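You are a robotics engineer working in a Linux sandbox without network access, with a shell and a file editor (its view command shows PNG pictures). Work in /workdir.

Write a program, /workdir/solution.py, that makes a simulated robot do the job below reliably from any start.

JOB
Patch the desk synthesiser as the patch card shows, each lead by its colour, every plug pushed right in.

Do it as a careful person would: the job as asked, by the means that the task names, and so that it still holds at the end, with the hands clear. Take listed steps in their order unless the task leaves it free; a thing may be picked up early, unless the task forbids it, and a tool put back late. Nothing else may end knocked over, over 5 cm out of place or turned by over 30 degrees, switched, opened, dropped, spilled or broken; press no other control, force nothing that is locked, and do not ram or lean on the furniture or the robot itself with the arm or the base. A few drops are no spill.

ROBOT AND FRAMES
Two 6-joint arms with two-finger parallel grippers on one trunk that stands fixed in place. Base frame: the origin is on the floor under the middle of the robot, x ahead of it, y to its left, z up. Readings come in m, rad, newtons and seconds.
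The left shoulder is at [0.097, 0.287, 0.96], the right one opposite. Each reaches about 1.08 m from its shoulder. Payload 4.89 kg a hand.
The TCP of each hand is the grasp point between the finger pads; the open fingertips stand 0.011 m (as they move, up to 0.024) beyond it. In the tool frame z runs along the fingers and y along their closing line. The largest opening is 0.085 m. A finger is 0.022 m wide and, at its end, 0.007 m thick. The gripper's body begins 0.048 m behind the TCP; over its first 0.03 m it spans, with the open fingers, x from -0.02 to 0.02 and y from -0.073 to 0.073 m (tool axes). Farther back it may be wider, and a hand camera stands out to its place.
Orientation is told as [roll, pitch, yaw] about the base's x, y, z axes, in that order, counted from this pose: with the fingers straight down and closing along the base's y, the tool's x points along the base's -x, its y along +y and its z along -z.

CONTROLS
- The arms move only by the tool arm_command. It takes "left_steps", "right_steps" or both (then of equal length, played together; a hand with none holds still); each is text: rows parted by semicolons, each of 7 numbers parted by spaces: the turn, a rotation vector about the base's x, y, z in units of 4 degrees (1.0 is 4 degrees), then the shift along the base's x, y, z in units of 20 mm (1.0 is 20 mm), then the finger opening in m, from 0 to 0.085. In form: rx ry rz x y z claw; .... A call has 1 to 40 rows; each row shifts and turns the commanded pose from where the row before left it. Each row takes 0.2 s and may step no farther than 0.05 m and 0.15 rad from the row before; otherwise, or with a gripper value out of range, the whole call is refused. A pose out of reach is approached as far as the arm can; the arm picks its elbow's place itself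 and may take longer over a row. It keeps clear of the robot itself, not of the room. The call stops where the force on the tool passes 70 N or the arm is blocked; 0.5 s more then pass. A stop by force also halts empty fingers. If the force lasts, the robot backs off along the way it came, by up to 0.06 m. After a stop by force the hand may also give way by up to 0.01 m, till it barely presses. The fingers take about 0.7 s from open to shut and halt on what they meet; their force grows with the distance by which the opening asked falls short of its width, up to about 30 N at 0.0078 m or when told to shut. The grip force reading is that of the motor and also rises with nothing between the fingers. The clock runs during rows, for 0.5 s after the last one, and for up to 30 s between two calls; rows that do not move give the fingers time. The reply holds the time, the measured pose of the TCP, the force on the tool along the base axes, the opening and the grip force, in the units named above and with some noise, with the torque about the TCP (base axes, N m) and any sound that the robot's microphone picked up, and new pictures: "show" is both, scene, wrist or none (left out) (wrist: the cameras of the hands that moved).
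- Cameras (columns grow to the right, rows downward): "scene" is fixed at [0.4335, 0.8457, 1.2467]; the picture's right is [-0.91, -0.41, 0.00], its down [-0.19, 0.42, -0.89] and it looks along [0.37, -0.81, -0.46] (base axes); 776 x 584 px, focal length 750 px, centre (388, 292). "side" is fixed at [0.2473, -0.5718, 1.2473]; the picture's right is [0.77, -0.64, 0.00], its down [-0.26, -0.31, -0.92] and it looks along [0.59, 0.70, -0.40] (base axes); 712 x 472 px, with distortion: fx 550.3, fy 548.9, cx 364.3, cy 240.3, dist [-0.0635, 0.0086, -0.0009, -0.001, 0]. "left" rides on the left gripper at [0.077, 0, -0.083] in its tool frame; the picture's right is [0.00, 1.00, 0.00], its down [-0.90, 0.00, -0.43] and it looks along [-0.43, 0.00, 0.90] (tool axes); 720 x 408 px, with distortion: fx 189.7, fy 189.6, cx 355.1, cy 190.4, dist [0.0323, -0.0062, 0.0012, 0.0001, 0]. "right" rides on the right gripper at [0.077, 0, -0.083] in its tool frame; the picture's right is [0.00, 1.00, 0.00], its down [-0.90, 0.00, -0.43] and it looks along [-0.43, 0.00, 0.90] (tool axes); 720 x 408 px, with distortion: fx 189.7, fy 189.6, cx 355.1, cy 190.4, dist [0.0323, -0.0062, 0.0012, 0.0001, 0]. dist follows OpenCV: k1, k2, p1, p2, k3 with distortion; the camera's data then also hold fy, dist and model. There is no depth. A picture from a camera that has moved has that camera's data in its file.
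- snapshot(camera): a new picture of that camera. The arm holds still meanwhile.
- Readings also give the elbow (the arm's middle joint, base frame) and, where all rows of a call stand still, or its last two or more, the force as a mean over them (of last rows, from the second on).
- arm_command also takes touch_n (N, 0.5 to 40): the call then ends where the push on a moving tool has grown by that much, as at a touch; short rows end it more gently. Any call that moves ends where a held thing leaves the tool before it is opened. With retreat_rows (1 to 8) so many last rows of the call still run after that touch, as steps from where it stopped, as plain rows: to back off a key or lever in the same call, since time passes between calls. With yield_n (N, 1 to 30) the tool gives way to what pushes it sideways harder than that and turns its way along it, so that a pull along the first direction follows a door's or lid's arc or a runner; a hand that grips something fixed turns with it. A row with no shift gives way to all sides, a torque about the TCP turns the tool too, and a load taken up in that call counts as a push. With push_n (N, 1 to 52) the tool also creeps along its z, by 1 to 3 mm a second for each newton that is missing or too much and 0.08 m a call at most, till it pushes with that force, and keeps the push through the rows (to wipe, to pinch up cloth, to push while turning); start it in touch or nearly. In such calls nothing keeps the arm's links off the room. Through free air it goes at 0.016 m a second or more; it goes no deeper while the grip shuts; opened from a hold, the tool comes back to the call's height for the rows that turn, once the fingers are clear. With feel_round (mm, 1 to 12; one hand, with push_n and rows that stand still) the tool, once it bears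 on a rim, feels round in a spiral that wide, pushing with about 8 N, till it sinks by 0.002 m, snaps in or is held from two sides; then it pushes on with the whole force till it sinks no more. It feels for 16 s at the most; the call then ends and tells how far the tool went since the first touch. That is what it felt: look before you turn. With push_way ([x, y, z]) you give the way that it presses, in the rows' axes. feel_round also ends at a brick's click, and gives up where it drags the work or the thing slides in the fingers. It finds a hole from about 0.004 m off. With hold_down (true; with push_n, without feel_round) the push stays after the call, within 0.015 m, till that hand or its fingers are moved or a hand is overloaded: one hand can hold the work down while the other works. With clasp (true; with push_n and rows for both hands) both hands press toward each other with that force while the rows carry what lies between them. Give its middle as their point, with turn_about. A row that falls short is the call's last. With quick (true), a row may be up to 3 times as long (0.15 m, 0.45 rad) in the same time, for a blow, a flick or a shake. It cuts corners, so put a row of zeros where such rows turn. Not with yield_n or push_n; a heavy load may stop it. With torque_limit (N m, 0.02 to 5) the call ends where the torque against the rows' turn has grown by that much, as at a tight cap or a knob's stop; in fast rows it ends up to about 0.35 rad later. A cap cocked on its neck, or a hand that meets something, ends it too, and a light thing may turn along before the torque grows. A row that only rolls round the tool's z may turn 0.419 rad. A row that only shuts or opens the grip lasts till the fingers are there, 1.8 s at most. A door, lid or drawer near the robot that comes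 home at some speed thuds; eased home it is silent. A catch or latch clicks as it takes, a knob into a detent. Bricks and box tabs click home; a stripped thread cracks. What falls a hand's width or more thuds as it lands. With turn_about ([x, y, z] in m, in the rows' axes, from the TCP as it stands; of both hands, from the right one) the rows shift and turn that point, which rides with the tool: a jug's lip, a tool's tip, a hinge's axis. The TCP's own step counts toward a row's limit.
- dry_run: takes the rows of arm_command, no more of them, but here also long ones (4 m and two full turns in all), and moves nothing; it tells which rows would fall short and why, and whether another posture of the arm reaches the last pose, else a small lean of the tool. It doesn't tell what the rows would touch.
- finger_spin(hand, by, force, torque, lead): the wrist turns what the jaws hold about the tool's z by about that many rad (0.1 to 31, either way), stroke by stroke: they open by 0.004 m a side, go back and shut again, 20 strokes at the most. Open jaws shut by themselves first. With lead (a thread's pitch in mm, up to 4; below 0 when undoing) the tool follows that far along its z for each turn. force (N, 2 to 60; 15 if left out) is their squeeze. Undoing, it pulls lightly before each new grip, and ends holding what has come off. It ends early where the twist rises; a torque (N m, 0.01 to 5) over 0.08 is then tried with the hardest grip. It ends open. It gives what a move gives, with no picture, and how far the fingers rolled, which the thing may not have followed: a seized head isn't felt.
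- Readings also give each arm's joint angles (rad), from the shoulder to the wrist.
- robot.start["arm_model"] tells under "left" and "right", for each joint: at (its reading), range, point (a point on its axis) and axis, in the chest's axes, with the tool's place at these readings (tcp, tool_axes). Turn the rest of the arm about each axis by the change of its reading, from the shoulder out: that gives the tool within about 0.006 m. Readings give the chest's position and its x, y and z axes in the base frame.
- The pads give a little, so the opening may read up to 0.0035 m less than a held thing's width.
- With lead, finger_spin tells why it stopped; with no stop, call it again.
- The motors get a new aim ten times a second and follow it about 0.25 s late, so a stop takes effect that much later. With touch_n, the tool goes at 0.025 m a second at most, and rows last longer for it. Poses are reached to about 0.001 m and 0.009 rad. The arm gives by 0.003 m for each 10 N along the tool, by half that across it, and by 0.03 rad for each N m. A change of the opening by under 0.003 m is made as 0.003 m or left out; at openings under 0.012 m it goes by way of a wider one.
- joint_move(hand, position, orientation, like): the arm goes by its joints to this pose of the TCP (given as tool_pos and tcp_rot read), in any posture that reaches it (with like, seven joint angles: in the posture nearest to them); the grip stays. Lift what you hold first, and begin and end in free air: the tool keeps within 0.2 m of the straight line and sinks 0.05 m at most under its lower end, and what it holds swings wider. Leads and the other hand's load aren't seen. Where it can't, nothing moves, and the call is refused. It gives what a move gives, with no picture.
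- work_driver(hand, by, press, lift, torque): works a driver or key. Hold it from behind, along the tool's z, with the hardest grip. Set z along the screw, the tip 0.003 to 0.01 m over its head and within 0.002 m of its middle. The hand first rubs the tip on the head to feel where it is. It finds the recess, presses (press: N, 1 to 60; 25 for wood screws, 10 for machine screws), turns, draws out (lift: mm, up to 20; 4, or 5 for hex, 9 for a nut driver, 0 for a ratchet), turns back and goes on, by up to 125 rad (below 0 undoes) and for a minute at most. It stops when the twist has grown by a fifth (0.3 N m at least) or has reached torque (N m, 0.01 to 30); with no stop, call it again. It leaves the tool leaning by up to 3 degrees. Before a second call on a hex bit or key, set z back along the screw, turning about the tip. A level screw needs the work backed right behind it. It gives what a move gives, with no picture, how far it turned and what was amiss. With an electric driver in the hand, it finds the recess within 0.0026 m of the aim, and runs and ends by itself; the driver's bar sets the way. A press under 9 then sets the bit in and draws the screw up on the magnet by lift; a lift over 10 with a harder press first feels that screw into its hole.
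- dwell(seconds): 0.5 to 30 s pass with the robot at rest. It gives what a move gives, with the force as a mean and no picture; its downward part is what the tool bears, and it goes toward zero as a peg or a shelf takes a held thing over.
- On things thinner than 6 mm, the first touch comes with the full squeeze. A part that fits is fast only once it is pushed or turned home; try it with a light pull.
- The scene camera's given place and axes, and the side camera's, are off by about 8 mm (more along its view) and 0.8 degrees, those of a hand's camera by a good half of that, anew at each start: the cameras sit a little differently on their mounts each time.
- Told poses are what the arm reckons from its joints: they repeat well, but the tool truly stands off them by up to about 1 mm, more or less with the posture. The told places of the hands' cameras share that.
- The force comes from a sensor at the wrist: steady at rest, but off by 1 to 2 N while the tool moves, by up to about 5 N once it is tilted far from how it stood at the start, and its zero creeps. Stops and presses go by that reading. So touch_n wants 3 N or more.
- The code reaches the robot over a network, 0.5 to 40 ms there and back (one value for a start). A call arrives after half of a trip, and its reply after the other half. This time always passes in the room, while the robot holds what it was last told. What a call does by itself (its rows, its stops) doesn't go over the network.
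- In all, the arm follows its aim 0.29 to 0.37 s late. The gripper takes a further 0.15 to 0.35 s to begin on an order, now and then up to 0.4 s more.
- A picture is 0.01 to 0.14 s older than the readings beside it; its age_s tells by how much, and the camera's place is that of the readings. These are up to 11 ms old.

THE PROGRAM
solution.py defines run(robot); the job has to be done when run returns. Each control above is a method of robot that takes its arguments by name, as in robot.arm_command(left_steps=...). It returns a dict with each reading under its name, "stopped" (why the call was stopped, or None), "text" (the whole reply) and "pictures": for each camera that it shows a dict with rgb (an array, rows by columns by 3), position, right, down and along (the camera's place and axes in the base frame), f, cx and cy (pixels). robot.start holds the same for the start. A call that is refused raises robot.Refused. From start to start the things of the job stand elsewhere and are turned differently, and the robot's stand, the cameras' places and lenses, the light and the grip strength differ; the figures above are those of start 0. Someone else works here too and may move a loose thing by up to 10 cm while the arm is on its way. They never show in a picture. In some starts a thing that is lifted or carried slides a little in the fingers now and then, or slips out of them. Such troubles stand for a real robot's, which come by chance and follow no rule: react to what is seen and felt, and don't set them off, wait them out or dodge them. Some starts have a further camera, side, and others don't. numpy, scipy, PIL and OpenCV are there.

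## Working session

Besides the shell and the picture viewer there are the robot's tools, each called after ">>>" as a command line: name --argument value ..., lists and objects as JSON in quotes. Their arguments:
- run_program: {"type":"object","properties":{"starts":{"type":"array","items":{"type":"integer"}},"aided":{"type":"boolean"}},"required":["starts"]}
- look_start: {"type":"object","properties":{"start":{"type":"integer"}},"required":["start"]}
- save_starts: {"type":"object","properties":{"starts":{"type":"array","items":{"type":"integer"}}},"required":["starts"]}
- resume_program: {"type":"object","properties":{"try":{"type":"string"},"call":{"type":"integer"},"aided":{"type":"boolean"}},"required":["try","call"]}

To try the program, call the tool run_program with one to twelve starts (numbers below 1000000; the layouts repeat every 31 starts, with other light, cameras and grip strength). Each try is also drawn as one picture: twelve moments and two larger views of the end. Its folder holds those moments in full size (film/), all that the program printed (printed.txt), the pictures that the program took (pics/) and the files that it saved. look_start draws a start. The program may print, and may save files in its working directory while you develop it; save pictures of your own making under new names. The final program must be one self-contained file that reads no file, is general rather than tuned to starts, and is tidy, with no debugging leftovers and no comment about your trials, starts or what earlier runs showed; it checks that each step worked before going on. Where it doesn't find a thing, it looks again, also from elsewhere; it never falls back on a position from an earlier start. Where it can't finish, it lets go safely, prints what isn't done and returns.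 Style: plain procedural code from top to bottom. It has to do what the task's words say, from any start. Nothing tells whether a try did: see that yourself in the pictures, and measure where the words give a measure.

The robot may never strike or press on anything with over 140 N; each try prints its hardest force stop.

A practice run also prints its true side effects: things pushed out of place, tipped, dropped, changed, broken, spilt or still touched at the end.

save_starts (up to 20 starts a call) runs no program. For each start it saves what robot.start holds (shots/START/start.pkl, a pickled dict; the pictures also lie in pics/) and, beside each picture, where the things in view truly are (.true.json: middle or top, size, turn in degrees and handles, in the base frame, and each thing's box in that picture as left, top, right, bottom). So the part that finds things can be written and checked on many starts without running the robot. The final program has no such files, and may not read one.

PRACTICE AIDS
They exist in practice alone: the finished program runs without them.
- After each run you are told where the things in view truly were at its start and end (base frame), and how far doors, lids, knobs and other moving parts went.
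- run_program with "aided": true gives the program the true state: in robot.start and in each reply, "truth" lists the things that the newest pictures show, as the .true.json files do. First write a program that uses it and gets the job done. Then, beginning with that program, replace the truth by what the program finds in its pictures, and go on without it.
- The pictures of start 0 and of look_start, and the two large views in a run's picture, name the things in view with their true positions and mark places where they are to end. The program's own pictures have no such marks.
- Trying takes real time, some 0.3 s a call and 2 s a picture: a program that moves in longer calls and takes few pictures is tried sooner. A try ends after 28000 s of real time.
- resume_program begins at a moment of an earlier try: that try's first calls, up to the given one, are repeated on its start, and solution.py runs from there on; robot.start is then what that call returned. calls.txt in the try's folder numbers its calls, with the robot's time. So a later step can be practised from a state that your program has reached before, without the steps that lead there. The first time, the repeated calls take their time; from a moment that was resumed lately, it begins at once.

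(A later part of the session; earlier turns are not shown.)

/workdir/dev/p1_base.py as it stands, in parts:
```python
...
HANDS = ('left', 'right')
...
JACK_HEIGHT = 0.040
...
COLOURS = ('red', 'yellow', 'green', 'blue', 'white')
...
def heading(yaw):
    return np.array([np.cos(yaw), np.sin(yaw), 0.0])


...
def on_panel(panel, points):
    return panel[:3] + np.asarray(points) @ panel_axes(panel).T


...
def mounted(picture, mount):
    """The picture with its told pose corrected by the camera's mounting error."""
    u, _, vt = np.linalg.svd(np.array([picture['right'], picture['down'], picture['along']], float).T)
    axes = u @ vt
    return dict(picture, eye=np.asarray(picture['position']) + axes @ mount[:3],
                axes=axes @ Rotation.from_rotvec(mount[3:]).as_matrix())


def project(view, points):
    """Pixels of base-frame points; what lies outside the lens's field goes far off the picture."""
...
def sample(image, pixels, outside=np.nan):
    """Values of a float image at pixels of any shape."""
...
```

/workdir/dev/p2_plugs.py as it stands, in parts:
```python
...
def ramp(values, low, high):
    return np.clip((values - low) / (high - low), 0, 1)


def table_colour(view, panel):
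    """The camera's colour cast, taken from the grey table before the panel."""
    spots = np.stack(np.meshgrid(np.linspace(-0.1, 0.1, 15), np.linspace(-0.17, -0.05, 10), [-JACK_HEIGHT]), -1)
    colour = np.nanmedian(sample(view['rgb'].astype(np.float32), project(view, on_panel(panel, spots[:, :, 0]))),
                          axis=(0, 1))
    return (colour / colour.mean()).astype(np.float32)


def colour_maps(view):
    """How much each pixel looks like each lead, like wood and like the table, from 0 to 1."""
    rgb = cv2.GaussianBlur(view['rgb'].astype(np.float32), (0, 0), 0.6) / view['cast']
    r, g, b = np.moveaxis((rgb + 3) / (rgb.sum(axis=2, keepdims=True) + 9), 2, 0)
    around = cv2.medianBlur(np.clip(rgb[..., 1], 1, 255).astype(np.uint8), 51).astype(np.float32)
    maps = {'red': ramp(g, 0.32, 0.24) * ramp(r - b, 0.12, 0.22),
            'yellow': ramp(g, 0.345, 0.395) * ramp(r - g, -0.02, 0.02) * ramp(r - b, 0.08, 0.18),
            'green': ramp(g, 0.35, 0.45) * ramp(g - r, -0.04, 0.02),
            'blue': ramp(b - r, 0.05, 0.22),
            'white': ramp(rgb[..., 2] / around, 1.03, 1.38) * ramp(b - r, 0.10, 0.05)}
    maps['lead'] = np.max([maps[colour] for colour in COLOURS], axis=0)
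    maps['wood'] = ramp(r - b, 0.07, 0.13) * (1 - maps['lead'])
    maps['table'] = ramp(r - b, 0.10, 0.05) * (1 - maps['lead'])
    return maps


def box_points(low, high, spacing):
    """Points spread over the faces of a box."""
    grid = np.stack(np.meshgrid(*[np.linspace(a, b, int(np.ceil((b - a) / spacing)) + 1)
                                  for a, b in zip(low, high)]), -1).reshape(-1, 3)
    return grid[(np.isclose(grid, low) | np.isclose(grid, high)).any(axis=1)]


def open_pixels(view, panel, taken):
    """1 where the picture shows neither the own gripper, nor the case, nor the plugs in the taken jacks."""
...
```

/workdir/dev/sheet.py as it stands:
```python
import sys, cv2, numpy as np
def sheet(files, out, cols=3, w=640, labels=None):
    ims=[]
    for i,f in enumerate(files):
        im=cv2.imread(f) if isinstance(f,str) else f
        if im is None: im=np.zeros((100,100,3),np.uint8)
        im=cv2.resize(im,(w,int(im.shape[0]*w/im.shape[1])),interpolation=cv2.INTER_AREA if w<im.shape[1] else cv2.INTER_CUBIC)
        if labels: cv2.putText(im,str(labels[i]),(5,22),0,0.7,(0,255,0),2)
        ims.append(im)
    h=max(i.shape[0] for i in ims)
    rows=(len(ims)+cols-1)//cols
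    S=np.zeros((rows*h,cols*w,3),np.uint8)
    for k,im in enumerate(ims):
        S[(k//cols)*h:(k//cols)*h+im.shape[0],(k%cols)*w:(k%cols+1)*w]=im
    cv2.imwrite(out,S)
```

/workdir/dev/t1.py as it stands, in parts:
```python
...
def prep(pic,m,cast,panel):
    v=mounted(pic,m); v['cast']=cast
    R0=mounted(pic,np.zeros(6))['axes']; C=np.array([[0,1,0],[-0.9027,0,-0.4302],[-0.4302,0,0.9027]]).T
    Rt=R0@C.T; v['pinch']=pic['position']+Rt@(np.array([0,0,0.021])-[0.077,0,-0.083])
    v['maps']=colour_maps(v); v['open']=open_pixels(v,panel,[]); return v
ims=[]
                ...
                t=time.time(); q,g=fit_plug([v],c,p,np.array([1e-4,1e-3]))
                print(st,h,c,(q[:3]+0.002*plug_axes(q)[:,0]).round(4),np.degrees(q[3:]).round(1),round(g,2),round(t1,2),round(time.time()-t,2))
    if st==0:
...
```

View /workdir/view/a.png

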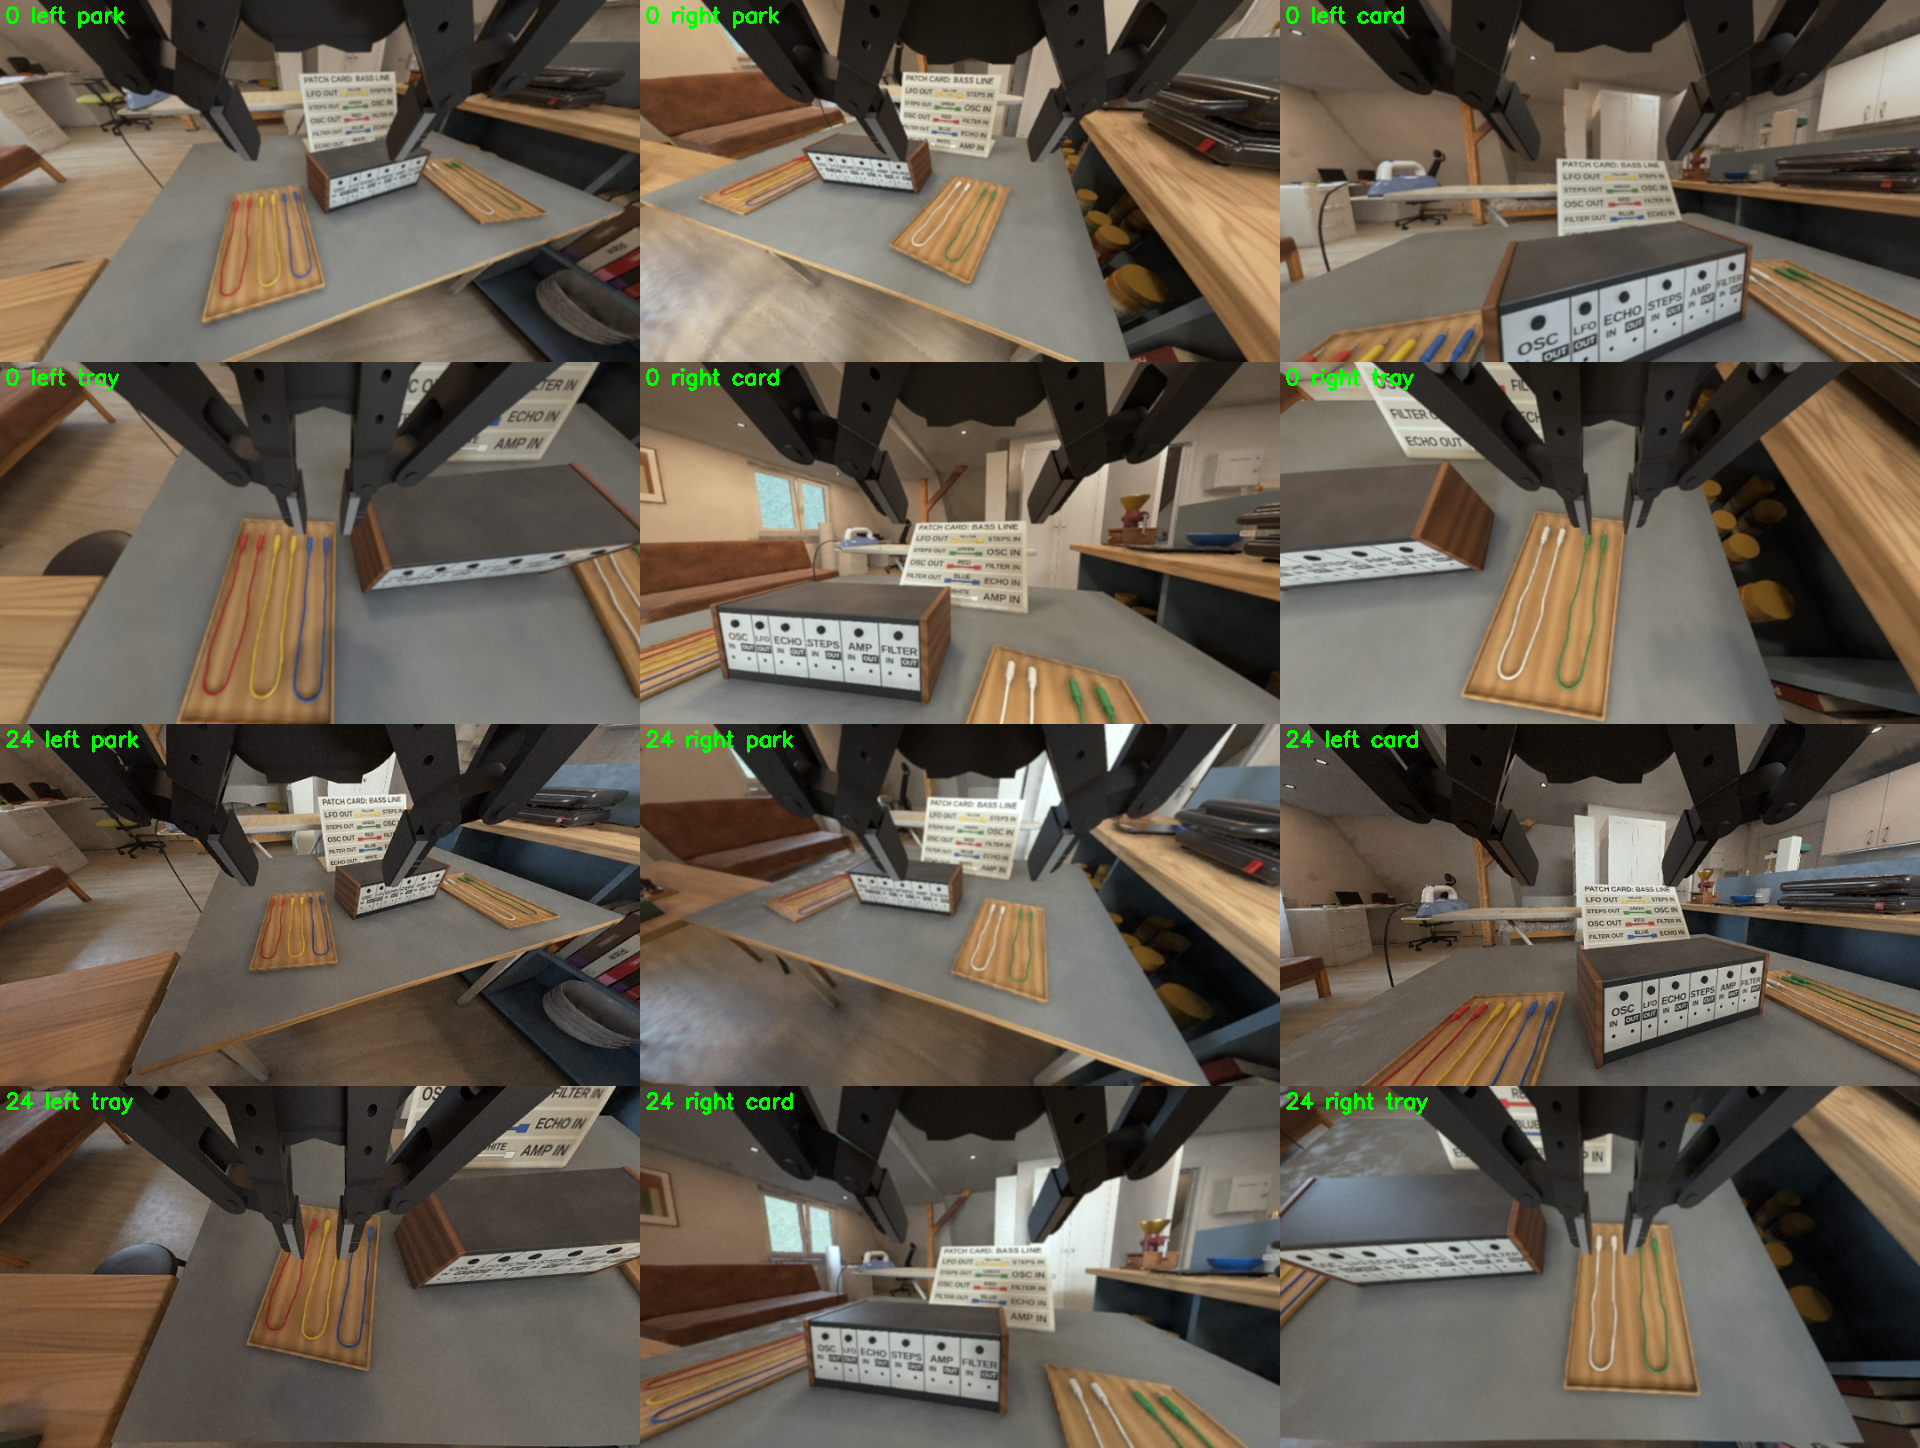

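View /workdir/start0/pics/000_scene.png

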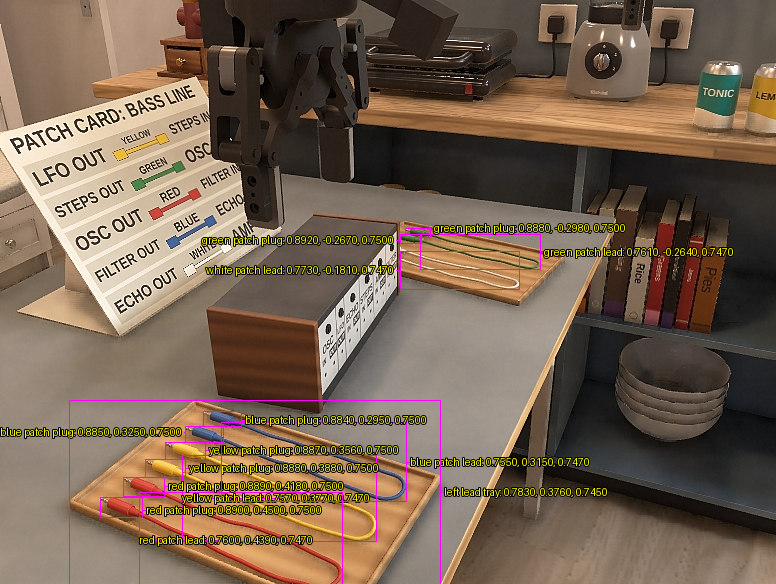

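```bash
cd /workdir/dev; cat > t2.py <<'E'
exec(open('p1_base.py').read()+open('p2_plugs.py').read())
import pickle,json
from sheet import sheet
L=pickle.load(open('layouts.pkl','rb'))
rows={}
for s in range(31):
    d=pickle.load(open(f'../shots/{s}/start.pkl','rb')); panel,T=L[s]
    for h in HANDS:
        v=mounted(d['pictures'][h],np.zeros(6)); img=v['rgb'].astype(np.float32)
        spots=np.stack(np.meshgrid(np.linspace(-0.1,0.1,15),np.linspace(-0.17,-0.05,10),[-JACK_HEIGHT]),-1)
        tc=np.nanmedian(sample(img,project(v,on_panel(panel,spots[:,:,0]))),axis=(0,1))
        if not np.isfinite(tc).all() or tc.mean()<70: continue
        rows.setdefault('table',[]).append(tc)
        for (c,x),t in T.items():
            if (x[1]>0)!=(h=='left'): continue
            p=project(v,np.array(x))
            if not(10<p[0]<710 and 10<p[1]<200): continue
            P=img[int(p[1])-7:int(p[1])+8,int(p[0])-7:int(p[0])+8].reshape(-1,3)/tc
            if np.median(P.mean(1))<0.6: continue
            sc={'red':P[:,0]-2*P[:,1]+P[:,2]*0.5,'green':P[:,1]-P[:,0],'blue':P[:,2]-P[:,0],'yellow':P[:,1]-P[:,2],'white':P[:,2]}[c]
            rows.setdefault(c,[]).append(P[np.argsort(sc)[-6:]].mean(0))
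            rows.setdefault('wood',[]).append(np.median(P,0))
np.set_printoptions(precision=2,suppress=True)
for k,r in rows.items():
    r=np.array(r); print(k,len(r),*np.percentile(r,[10,50,90],axis=0), ' chrom',*np.percentile(r/r.sum(1,keepdims=True),[10,50,90],axis=0))
ims=[]
for k in range(6):
    p=pickle.load(open(f'../runs/005_start0/p{k}.pkl','rb'))['pictures']['left']['rgb'][::-1,::-1,::-1]
    ims.append(p[100:330,210:520].copy())
sheet(ims,'../view/a.png',cols=3,w=620)
E
python3 t2.py; python3 -c "
import pickle
S=pickle.load(open('/workdir/runs/008_start0/survey.pkl','rb'))
for t in S['log'][0]['truth']: print(t)
print(S['log'][0]['read'].keys()); print(S['log'][3]['read']['text'])"
```

```text
table 62 [110.36 106.15  95.98] [131.04 125.32 116.81] [152.49 145.73 135.13]  chrom [0.34 0.33 0.3 ] [0.35 0.34 0.31] [0.36 0.34 0.32]
{'name': 'yellow patch lead', 'centre': [0.757, 0.377, 0.747], 'corners': [[0.865, 0.388, 0.75], [0.661, 0.391, 0.747], [0.662, 0.367, 0.747], [0.864, 0.357, 0.75]], 'top_z': 0.751}
{'name': 'yellow patch plug', 'centre': [0.888, 0.388, 0.75], 'size': [0.011, 0.011, 0.05], 'yaw': -92.0, 'tilt': 90, 'foot_top_z': [0.745, 0.756]}
{'name': 'yellow patch plug', 'centre': [0.887, 0.356, 0.75], 'size': [0.011, 0.011, 0.05], 'yaw': -92.0, 'tilt': 90, 'foot_top_z': [0.745, 0.756]}
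{'name': 'green patch lead', 'centre': [0.761, -0.264, 0.747], 'corners': [[0.869, -0.264, 0.75], [0.668, -0.236, 0.747], [0.663, -0.262, 0.747], [0.865, -0.295, 0.75]], 'top_z': 0.751}
{'name': 'green patch plug', 'centre': [0.892, -0.267, 0.75], 'size': [0.011, 0.011, 0.05], 'yaw': -98.0, 'tilt': 90, 'foot_top_z': [0.745, 0.756]}
{'name': 'green patch plug', 'centre': [0.888, -0.298, 0.75], 'size': [0.011, 0.011, 0.05], 'yaw': -98.0, 'tilt': 90, 'foot_top_z': [0.745, 0.756]}
{'name': 'red patch lead', 'centre': [0.76, 0.439, 0.747], 'corners': [[0.867, 0.45, 0.75], [0.666, 0.455, 0.747], [0.663, 0.433, 0.747], [0.866, 0.419, 0.75]], 'top_z': 0.751}
{'name': 'red patch plug', 'centre': [0.89, 0.45, 0.75], 'size': [0.011, 0.011, 0.05], 'yaw': -92.0, 'tilt': 90, 'foot_top_z': [0.745, 0.756]}
{'name': 'red patch plug', 'centre': [0.889, 0.418, 0.75], 'size': [0.011, 0.011, 0.05], 'yaw': -92.0, 'tilt': 90, 'foot_top_z': [0.745, 0.756]}
{'name': 'blue patch lead', 'centre': [0.755, 0.315, 0.747], 'corners': [[0.863, 0.326, 0.75], [0.659, 0.335, 0.747], [0.657, 0.309, 0.747], [0.861, 0.296, 0.75]], 'top_z': 0.751}
{'name': 'blue patch plug', 'centre': [0.885, 0.325, 0.75], 'size': [0.011, 0.011, 0.05], 'yaw': -92.0, 'tilt': 90, 'foot_top_z': [0.745, 0.756]}
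{'name': 'blue patch plug', 'centre': [0.884, 0.295, 0.75], 'size': [0.011, 0.011, 0.05], 'yaw': -92.0, 'tilt': 90, 'foot_top_z': [0.745, 0.756]}
{'name': 'white patch lead', 'centre': [0.773, -0.181, 0.747], 'corners': [[0.881, -0.181, 0.75], [0.679, -0.153, 0.747], [0.675, -0.178, 0.747], [0.877, -0.212, 0.75]], 'top_z': 0.751}
{'name': 'white patch plug', 'centre': [0.904, -0.184, 0.75], 'size': [0.011, 0.011, 0.05], 'yaw': -98.0, 'tilt': 90, 'foot_top_z': [0.745, 0.756]}
{'name': 'white patch plug', 'centre': [0.9, -0.215, 0.75], 'size': [0.011, 0.011, 0.05], 'yaw': -98.0, 'tilt': 90, 'foot_top_z': [0.745, 0.756]}
{'name': 'left lead tray', 'centre': [0.783, 0.376, 0.745], 'size': [0.19, 0.31, 0.011], 'yaw': -92.0, 'tilt': 0, 'foot_top_z': [0.74, 0.751]}
dict_keys(['stopped', 'text', 't', 'left_tool_pos', 'left_tcp_rot', 'left_force', 'left_mean force', 'left_torque', 'left_grip_width', 'left_grip_force', 'left_joint angles', 'left_elbow', 'right_tool_pos', 'right_tcp_rot', 'right_force', 'right_mean force', 'right_torque', 'right_grip_width', 'right_grip_force', 'right_joint angles', 'right_elbow', "left joints allow a turn about the tool's z of", "right joints allow a turn about the tool's z of", 'chest position', 'chest axes'])
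t: 8.0
left_tool_pos: [0.6857, 0.0894, 0.9014]
left_tcp_rot: [0.005, -0.648, 0.393]
left_force: [0.2, -0.5, 1.7]
left_mean force: [0.45, -0.67, 1.35]
left_torque: [0.05, 0.13, 0.08]
left_grip_width: 0.0853
left_grip_force: 0.0
left_joint angles: [0.452, 0.581, 0.0, 1.735, 2.777, 2.042, 0.733]
left_elbow: [0.267, 0.312, 1.315]
right_tool_pos: [0.5994, -0.3002, 1.0201]
right_tcp_rot: [0.0, -0.449, 0.302]
right_force: [1.6, 0.0, 0.4]
right_mean force: [1.54, 0.11, 0.31]
right_torque: [0.03, 0.22, 0.03]
right_grip_width: 0.0853
right_grip_force: 0.0
right_joint angles: [-0.105, -0.019, 0.0, 2.087, 2.484, 1.398, -0.37]
right_elbow: [0.052, -0.4119, 1.3848]
left joints allow a turn about the tool's z of: [3.665, -2.269]
chest position: [-0.0001, -0.0001, 0.9599]
chest axes: [[1.0, 0.0, 0.0], [0.0, 1.0, 0.0], [0.0, 0.0, 1.0]]
```

View /workdir/view/a.png

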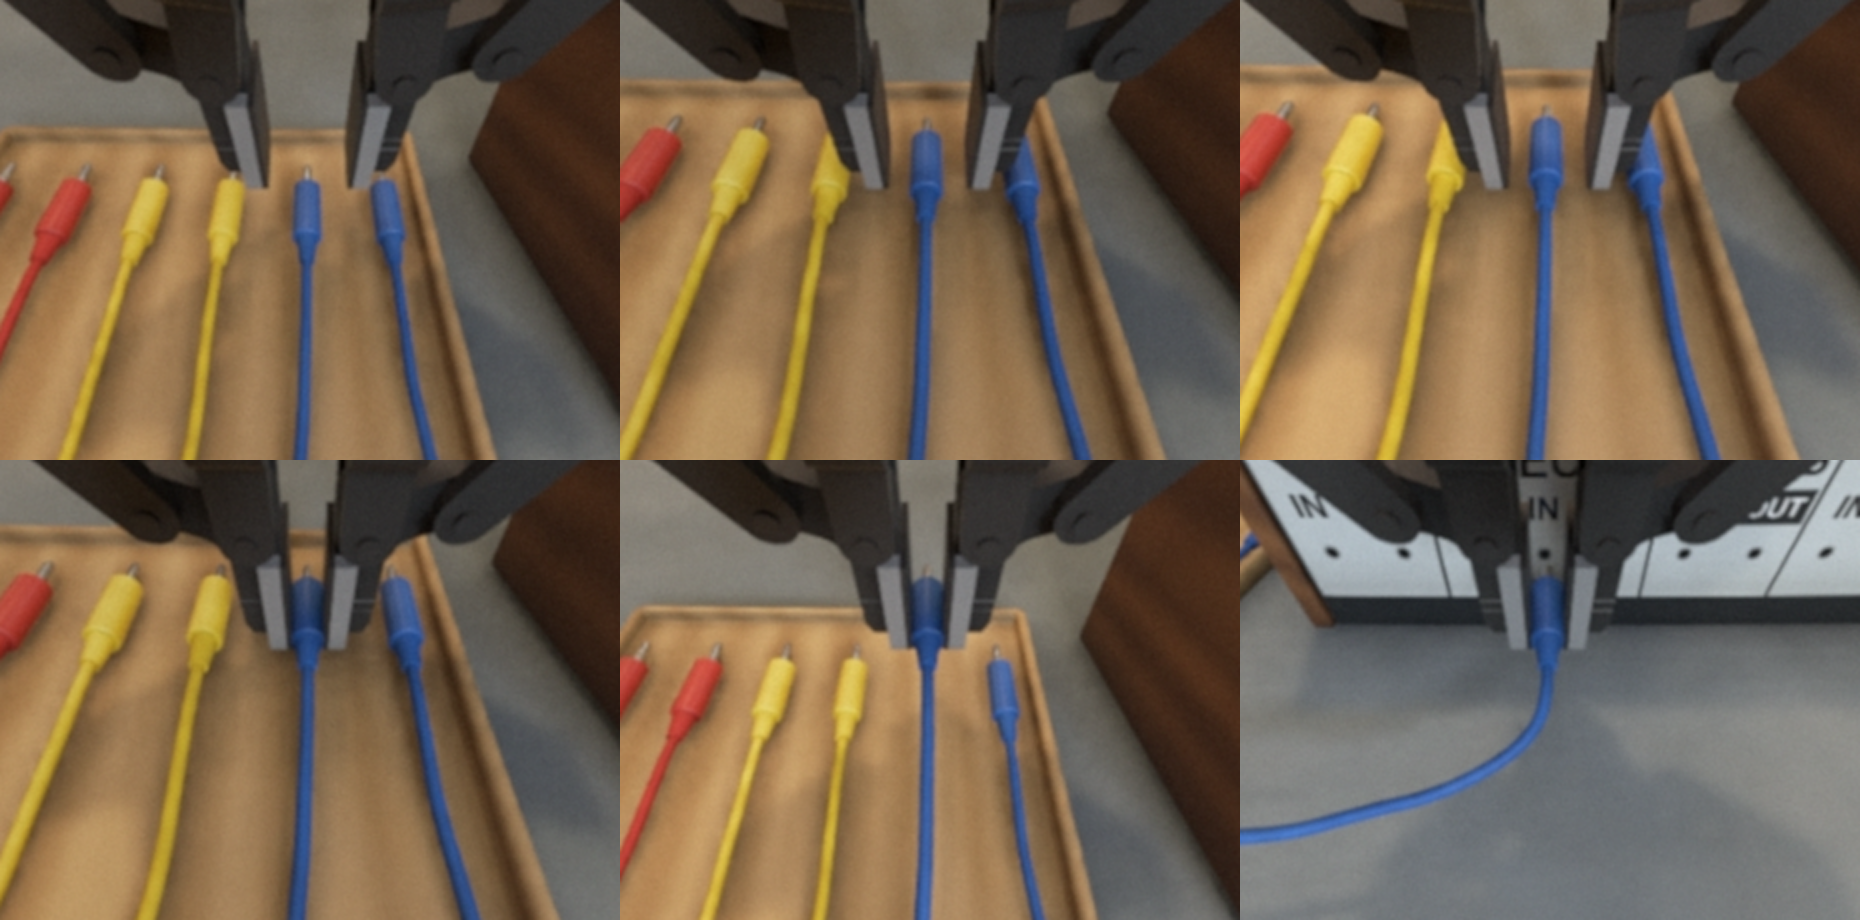

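```bash
cd /workdir/dev; cat > t2.py <<'E'
exec(open('p1_base.py').read()+open('p2_plugs.py').read())
import pickle,json
np.set_printoptions(precision=2,suppress=True)
for st in (0,24):
    S=pickle.load(open(f'../runs/008_start{st}/survey.pkl','rb'))
    for h in HANDS:
        m=S['mounts'][h]; L=[l for l in S['log'] if l['hand']==h]
        cast=table_colour(mounted(L[0]['pic'],m),S['panel'])
        l=[l for l in L if l['tag']=='tray'][0]; v=mounted(l['pic'],m); img=v['rgb'].astype(np.float32)/cast
        T=[t for ll in S['log'] for t in ll['truth']]
        done=set()
        for t in T:
            if 'plug' in t['name'] and (t['centre'][1]>0)==(h=='left') and tuple(t['centre']) not in done:
                done.add(tuple(t['centre']))
                c=sample(img,project(v,np.array(t['centre'])-0.004*heading(np.radians(t['yaw']+90)))[None])[0]
                w=sample(img,project(v,np.array(t['centre'])-0.1*heading(np.radians(t['yaw']+90))+[0,0.015,-0.005])[None])[0]
                print(st,h,t['name'][:6],c.round(),c/c.sum(),'wood',w.round(),w/w.sum())
p=pickle.load(open(f'../runs/005_start0/p5.pkl','rb'))['pictures']['left']['rgb'][::-1,::-1].astype(float)/np.array([1.0,1.0,1.0])
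for y,x in ((290,400),(250,250),(230,460),(170,363),(158,363),(283,230)): print(p[y,x],p[y,x]/p[y,x].sum())
p=pickle.load(open(f'../runs/005_start0/p0.pkl','rb'))['pictures']['left']['rgb'][::-1,::-1]
print(p[205,352:376].T); print(p[280,352:372].T)
E
python3 t2.py
```

```text
0 left yellow [196. 170.  75.] [0.44 0.38 0.17] wood [157. 117.  78.] [0.45 0.33 0.22]
0 left yellow [195. 168.  75.] [0.44 0.38 0.17] wood [170. 133.  92.] [0.43 0.34 0.23]
0 left red pa [163.  59.  51.] [0.6  0.22 0.19] wood [116.  86.  53.] [0.45 0.34 0.21]
0 left red pa [164.  62.  52.] [0.59 0.22 0.19] wood [153. 112.  73.] [0.45 0.33 0.22]
0 left blue p [ 67.  88. 139.] [0.23 0.3  0.47] wood [170. 134.  93.] [0.43 0.34 0.23]
0 left blue p [ 63.  86. 135.] [0.22 0.3  0.48] wood [159. 120.  83.] [0.44 0.33 0.23]
0 right green  [ 82. 136.  82.] [0.27 0.45 0.27] wood [180. 132.  86.] [0.45 0.33 0.22]
0 right green  [ 79. 131.  76.] [0.28 0.46 0.27] wood [187. 142.  95.] [0.44 0.33 0.22]
0 right white  [210. 204. 192.] [0.35 0.34 0.32] wood [173. 129.  83.] [0.45 0.33 0.21]
0 right white  [211. 204. 192.] [0.35 0.34 0.32] wood [175. 130.  86.] [0.45 0.33 0.22]
24 left yellow [169. 140.  49.] [0.47 0.39 0.14] wood [140. 102.  64.] [0.46 0.33 0.21]
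24 left yellow [46. 37. 36.] [0.39 0.31 0.3 ] wood [157. 118.  80.] [0.44 0.33 0.22]
24 left red pa [57. 49. 44.] [0.38 0.33 0.3 ] wood [122.  91.  62.] [0.44 0.33 0.22]
24 left red pa [140.  48.  41.] [0.61 0.21 0.18] wood [143. 104.  66.] [0.46 0.33 0.21]
24 left blue p [37. 36. 36.] [0.34 0.33 0.33] wood [153. 116.  79.] [0.44 0.33 0.23]
24 left blue p [ 49.  73. 118.] [0.21 0.3  0.49] wood [142. 107.  72.] [0.44 0.33 0.22]
24 right green  [49. 50. 48.] [0.33 0.34 0.32] wood [166. 125.  82.] [0.44 0.33 0.22]
24 right green  [ 75. 131.  89.] [0.25 0.44 0.3 ] wood [171. 129.  86.] [0.44 0.33 0.22]
24 right white  [212. 204. 192.] [0.35 0.34 0.32] wood [163. 121.  79.] [0.45 0.33 0.22]
24 right white  [209. 202. 190.] [0.35 0.34 0.32] wood [162. 120.  80.] [0.45 0.33 0.22]
[106. 112. 115.] [0.32 0.34 0.35]
[132. 134. 133.] [0.33 0.34 0.33]
[138. 138. 136.] [0.33 0.33 0.33]
[ 58.  82. 131.] [0.21 0.3  0.48]
[ 63.  74. 103.] [0.26 0.31 0.43]
[ 73.  95. 133.] [0.24 0.32 0.44]
[[119 116 112 107  91  74  67  68  71  74  77  79  76  71  68  65  66  80
  108 135 147 151 150 149]
 [ 86  86  83  85  80  75  80  87  91  95 100 102 100  98  97  94  89  90
  102 114 118 119 117 117]
 [ 55  56  58  71  82  95 111 126 136 143 149 152 152 152 151 149 140 128
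  119 105  90  84  80  79]]
[[131 129 123 120 118 114 101  80  59  52  54  57  70  95 120 133 136 137
  138 141]
 [100  99  94  93  91  90  84  74  70  76  83  84  85  94 105 110 111 110
  112 114]
 [ 66  64  61  61  61  65  72  82  98 120 137 137 127 115 100  89  82  81
   81  82]]
```

```bash
cd /workdir/dev; python3 - <<'E'
import re
s=open('p2_plugs.py').read()
a=s.index('def colour_maps'); b=s.index('def box_points')
s=s[:a]+'''def colour_maps(view):
    """How much each pixel looks like each lead, like wood and like the table, from 0 to 1."""
    rgb = cv2.GaussianBlur(view['rgb'].astype(np.float32), (0, 0), 0.6) / view['cast'] + 3
    nearest_open = ndimage.distance_transform_edt(view['open'] == 0, return_distances=False, return_indices=True)
    around = cv2.medianBlur(np.clip(rgb[tuple(nearest_open)], 1, 255).astype(np.uint8), 51).astype(np.float32)
    r, g, b = np.moveaxis(rgb / rgb.sum(axis=2, keepdims=True), 2, 0)
    r0, _, b0 = np.moveaxis(around / around.sum(axis=2, keepdims=True), 2, 0)
    light = rgb[..., 1] / around[..., 1]
    greener = (r0 - r) / np.maximum(g - 0.333, 0.005)
    whiter = (rgb[..., 2] - around[..., 2]) / np.maximum(1.55 * around[..., 1] - around[..., 2], 1)
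    maps = {'red': ramp(g, 0.32, 0.225) * ramp(r - b, 0.03, 0.10),
            'yellow': ramp(g, 0.342, 0.388) * ramp(greener, 0.45, 0.2),
            'green': ramp(g, 0.345, 0.445) * ramp(greener, 0.1, 0.35),
            'blue': (ramp((b - r + r0 - b0) / np.maximum(0.25 + r0 - b0, 0.2), 0.12, 0.9)
                     * ramp(g, 0.355, 0.34) * ramp(light, 1.15, 1.0)),
            'white': ramp(whiter, 0.12, 0.9) * ramp(light, 1.03, 1.2)}
    maps['lead'] = np.max([maps[colour] for colour in COLOURS], axis=0)
    maps['wood'] = ramp(r - b, 0.07, 0.13) * (1 - maps['lead'])
    maps['table'] = ramp(r - b, 0.13, 0.07) * (1 - maps['lead'])
    return maps


'''+s[b:]
open('p2_plugs.py','w').write(s)
s=open('t1.py').read()
s=s.replace("v['maps']=colour_maps(v); v['open']=open_pixels(v,panel,[]);","v['open']=open_pixels(v,panel,[]); v['maps']=colour_maps(v);")
s=s.replace("sheet(ims,","""        for v in V[1:]:
            M=v['maps']; o=np.stack([M['blue']+M['white'],M['green']+M['yellow']+M['white'],M['red']+M['yellow']+M['white']],-1)*255+M['wood'][...,None]*[0,30,60]+M['table'][...,None]*50
            ims.append(np.clip(o*(0.4+0.6*v['open'][...,None]),0,255).astype(np.uint8))
sheet(ims,""")
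s=s.replace("                print(st,h,c,","                if g>0.85: print(st,h,c,")
open('t1.py','w').write(s)
E
python3 t1.py; python3 -c "
import pickle,numpy as np
L=pickle.load(open('layouts.pkl','rb'))
P=np.array([x for s in L for (c,x) in L[s][1]]); print(P.min(0),P.max(0))"
```

```text
[1.007396  1.0116327 0.9809714] 0.10280418395996094
0 left red [0.89   0.4509 0.7505] [-2.1 -0. ] 0.99 0.28 0.04
0 left red [0.8885 0.4192 0.7505] [-2.4 -0. ] 0.99 0.28 0.04
0 left red [0.8812 0.4514 0.7505] [-183.2   -0. ] 0.92 0.28 0.05
0 left red [0.88   0.4195 0.7505] [-182.2   -0. ] 0.93 0.28 0.05
0 left yellow [0.8859 0.3881 0.7505] [-2.5 -0. ] 0.99 0.24 0.04
0 left yellow [0.8851 0.3571 0.7505] [-3.2 -0. ] 0.99 0.24 0.06
0 left yellow [0.8776 0.3885 0.7505] [-182.9   -0. ] 0.92 0.24 0.06
0 left blue [0.8865 0.3262 0.7505] [-2.1 -0. ] 0.99 0.24 0.05
0 left blue [0.8876 0.2947 0.7505] [-2.5  0. ] 0.96 0.24 0.04
0 left blue [0.8774 0.2951 0.7505] [-182.4    0. ] 0.91 0.24 0.05
0 left blue [0.8749 0.3266 0.7505] [-182.6    0. ] 0.92 0.24 0.05
[1.0196973  1.0154052  0.96489745] 0.05355334281921387
0 right green [ 0.8894 -0.2976  0.7505] [-7.6  0. ] 0.99 0.24 0.06
0 right green [ 0.8759 -0.2959  0.7505] [172.5   0. ] 0.88 0.24 0.07
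0 right green [ 0.8947 -0.2673  0.7505] [-7.9 -0. ] 0.99 0.24 0.06
0 right green [ 0.8817 -0.2655  0.7505] [172.6   0. ] 0.87 0.24 0.07
0 right white [ 0.9052 -0.1828  0.7505] [-6.9 -0. ] 0.97 0.24 0.05
0 right white [ 0.8955 -0.1816  0.7505] [-187.   -0.] 0.91 0.24 0.04
0 right white [ 0.9035 -0.2146  0.7505] [-8.5  0. ] 0.97 0.24 0.05
  multi blue [0.8863 0.2938 0.7487] [-5.2 -3.1] 0.95
  multi blue [0.8872 0.3252 0.7481] [-4.3 -5. ] 0.97
  multi yellow [0.8877 0.357  0.7486] [-3.3 -3.4] 0.99
  multi yellow [0.8863 0.3882 0.7511] [-1.4 -7.6] 0.99
  multi red [0.8886 0.4192 0.751 ] [ 1.3 -6.8] 0.99
  multi red [0.8895 0.4502 0.7517] [ 0.1 -2.5] 0.99
[1.0497559 1.0094582 0.9407859] 0.06120586395263672
[1.013476   1.0164436  0.97008044] 0.0536346435546875
[ 0.858 -0.444  0.75 ] [0.997 0.452 0.75 ]
```

View /workdir/view/a.png

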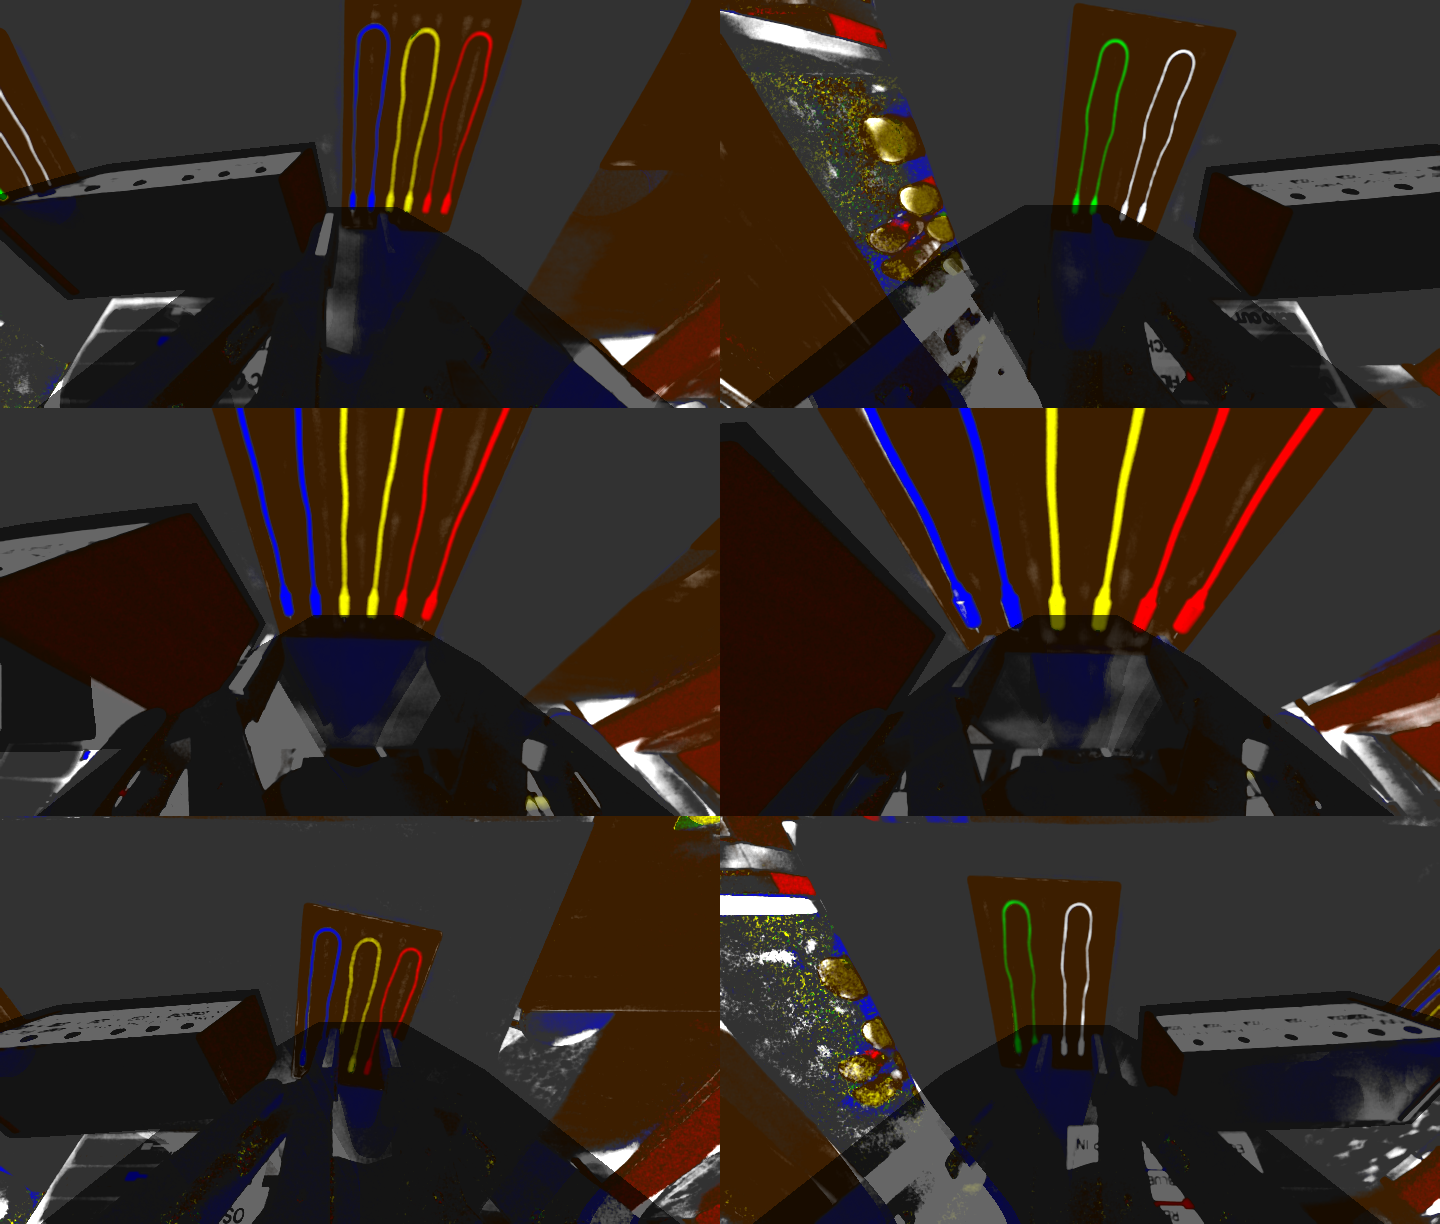

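```bash
cd /workdir; df -h . | tail -1; ls runs/008_start0 runs/008_start0/pics | head -40; cat runs/008_start0/calls.txt | head -8; cat runs/007_start0/printed.txt | cut -c1-260 | head -30; python3 -c "
import pickle
d=pickle.load(open('shots/0/start.pkl','rb'))
for j in d['arm_model']['left']['joints'] if 'joints' in d['arm_model']['left'] else []: print(j)
print(d['arm_model']['left'].keys())"
```

```text
/dev/vda        252G  1.7G   80G   3% /
runs/008_start0:
calls.txt
film
film.png
pics
printed.txt
solution.py
survey.pkl

runs/008_start0/pics:
000_left.json
000_left.png
000_right.json
000_right.png
000_scene.json
000_scene.png
000_side.json
000_side.png
002_left.json
002_left.png
003_right.json
003_right.png
006_left.json
006_left.png
008_left.json
008_left.png
010_left.json
010_left.png
013_left.json
013_left.png
015_left.json
015_left.png
017_left.json
017_left.png
021_right.json
021_right.png
024_right.json
024_right.png
026_right.json
026_right.png
1 2.4 s arm_command
2 2.4 s snapshot
3 2.5 s snapshot
4 5.5 s arm_command
5 5.5 s snapshot
6 8.0 s arm_command
7 8.1 s snapshot
8 10.2 s arm_command
pre 21.6 pos [-33.    1.3  -0.1] F [-0.2  0.6  0.1] T [0.11 0.02 0.04] rot [-0.   0.2 -0.1]  []
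   in 24.4 pos [-25.3   0.3  -0.3] F [ 2.2 -0.6 -0.4] T [0.05 0.08 0.06] rot [ 0.4 -0.1  0.5] stopped in row 11 (left hand): []
pre 26.2 pos [-33.1  -1.3   0.5] F [-0.3  0.5  0.2] T [0.1  0.02 0.03] rot [-0.1  0.2 -0.1]  []
   in 29.1 pos [-25.2   0.   -0.3] F [-5.5  1.9  0.5] T [ 0.02 -0.05 -0.06] rot [-0.3 -0.6 -0.3]  []
pre 31.0 pos [-33.1   0.3   0.9] F [0.1 0.2 0.3] T [ 0.07 -0.    0.02] rot [-0.   0.3 -0.2]  []
   in 33.9 pos [-24.6  -0.1   0.6] F [-4.4 -0.4 -1.5] T [ 0.07 -0.15  0.05] rot [-0.1 -0.6  0.3]  []
pre 35.7 pos [-33.1  -0.3  -1. ] F [ 0.  -0.1  0.6] T [ 0.   -0.03  0.02] rot [ 0.1 -0.1 -0.2]  []
   in 37.7 pos [-29.9   0.1  -1.1] F [-1.4  0.3 -0.1] T [ 0.12 -0.01  0.03] rot [ 0.1 -0.1  0.3] stopped in row 7 (left hand):  []
pre 39.6 pos [-33.7   3.1  -0.1] F [ 0.1  0.3 -0.2] T [ 0.08 -0.01  0.02] rot [ 0.1 -0.1 -0.2]  []
   in 41.6 pos [-29.8   2.5  -0.3] F [-0.8  0.6  0.3] T [ 0.11 -0.01  0.03] rot [-0.3 -0.1  0.1] stopped in row 8 (left hand):  []
pre 43.5 pos [-32.7  -2.4  -0.4] F [0.  0.5 0.3] T [ 0.11 -0.03  0.04] rot [ 0.2 -0.2  0. ]  []
   in 45.4 pos [-30.  -2.   0.] F [-1.5  0.9  0. ] T [0.13 0.03 0.03] rot [ 0.2 -0.2  0. ] stopped in row 7 (left hand):  []
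pre 47.3 pos [-33.8  -0.1   2.1] F [-0.   0.2  0.3] T [ 0.06 -0.01  0.02] rot [ 0.2 -0.2  0. ]  []
   in 50.2 pos [-25.6   0.4   2.5] F [-0.   0.3 -0.3] T [0.08 0.05 0.03] rot [-0.2 -0.2  0. ] stopped in row 11 (left hand): []
pre 52.0 pos [-32.5   0.7  -2.4] F [-0.1  0.2  0.3] T [ 0.04 -0.01  0.02] rot [0.  0.2 0.1]  []
   in 54.0 pos [-29.9   0.   -2.5] F [-0.9  0.5  0. ] T [0.1  0.03 0.03] rot [ 0.1 -0.2 -0.3] stopped in row 7 (left hand):  []
pre 55.8 pos [-33.5   3.    2.5] F [-0.4  0.2  0.2] T [0.08 0.04 0.02] rot [-0.4 -0.1  0.2]  []
   in 57.6 pos [-30.2   2.8   2.6] F [-0.9  0.2 -0.2] T [0.02 0.02 0.02] rot [-0.2  0.5  0.3] stopped in row 6 (left hand):  []
feel 63.1 pos [-19.7   0.1   0.5] F [-1.3 -0.6 -0.2] T [0.06 0.06 0.  ] rot [ 0.7 -3.4  1. ] stopped in row 5 (left hand):  []
['chest position: [-0.0001, -0.0001, 0.9599]', 'chest axes: [[1.0, 0.0, 0.0], [0.0, 1.0, 0.0], [0.0, 0.0, 1.0]]', 'stopped in row 5 (left hand): it sank and bears again, or is held from two sides; the commanded pose is now the measured one'] stopped in row 5 (
dict_keys(['at', 'range', 'point', 'axis', 'slides', 'tcp', 'tool_axes'])
```

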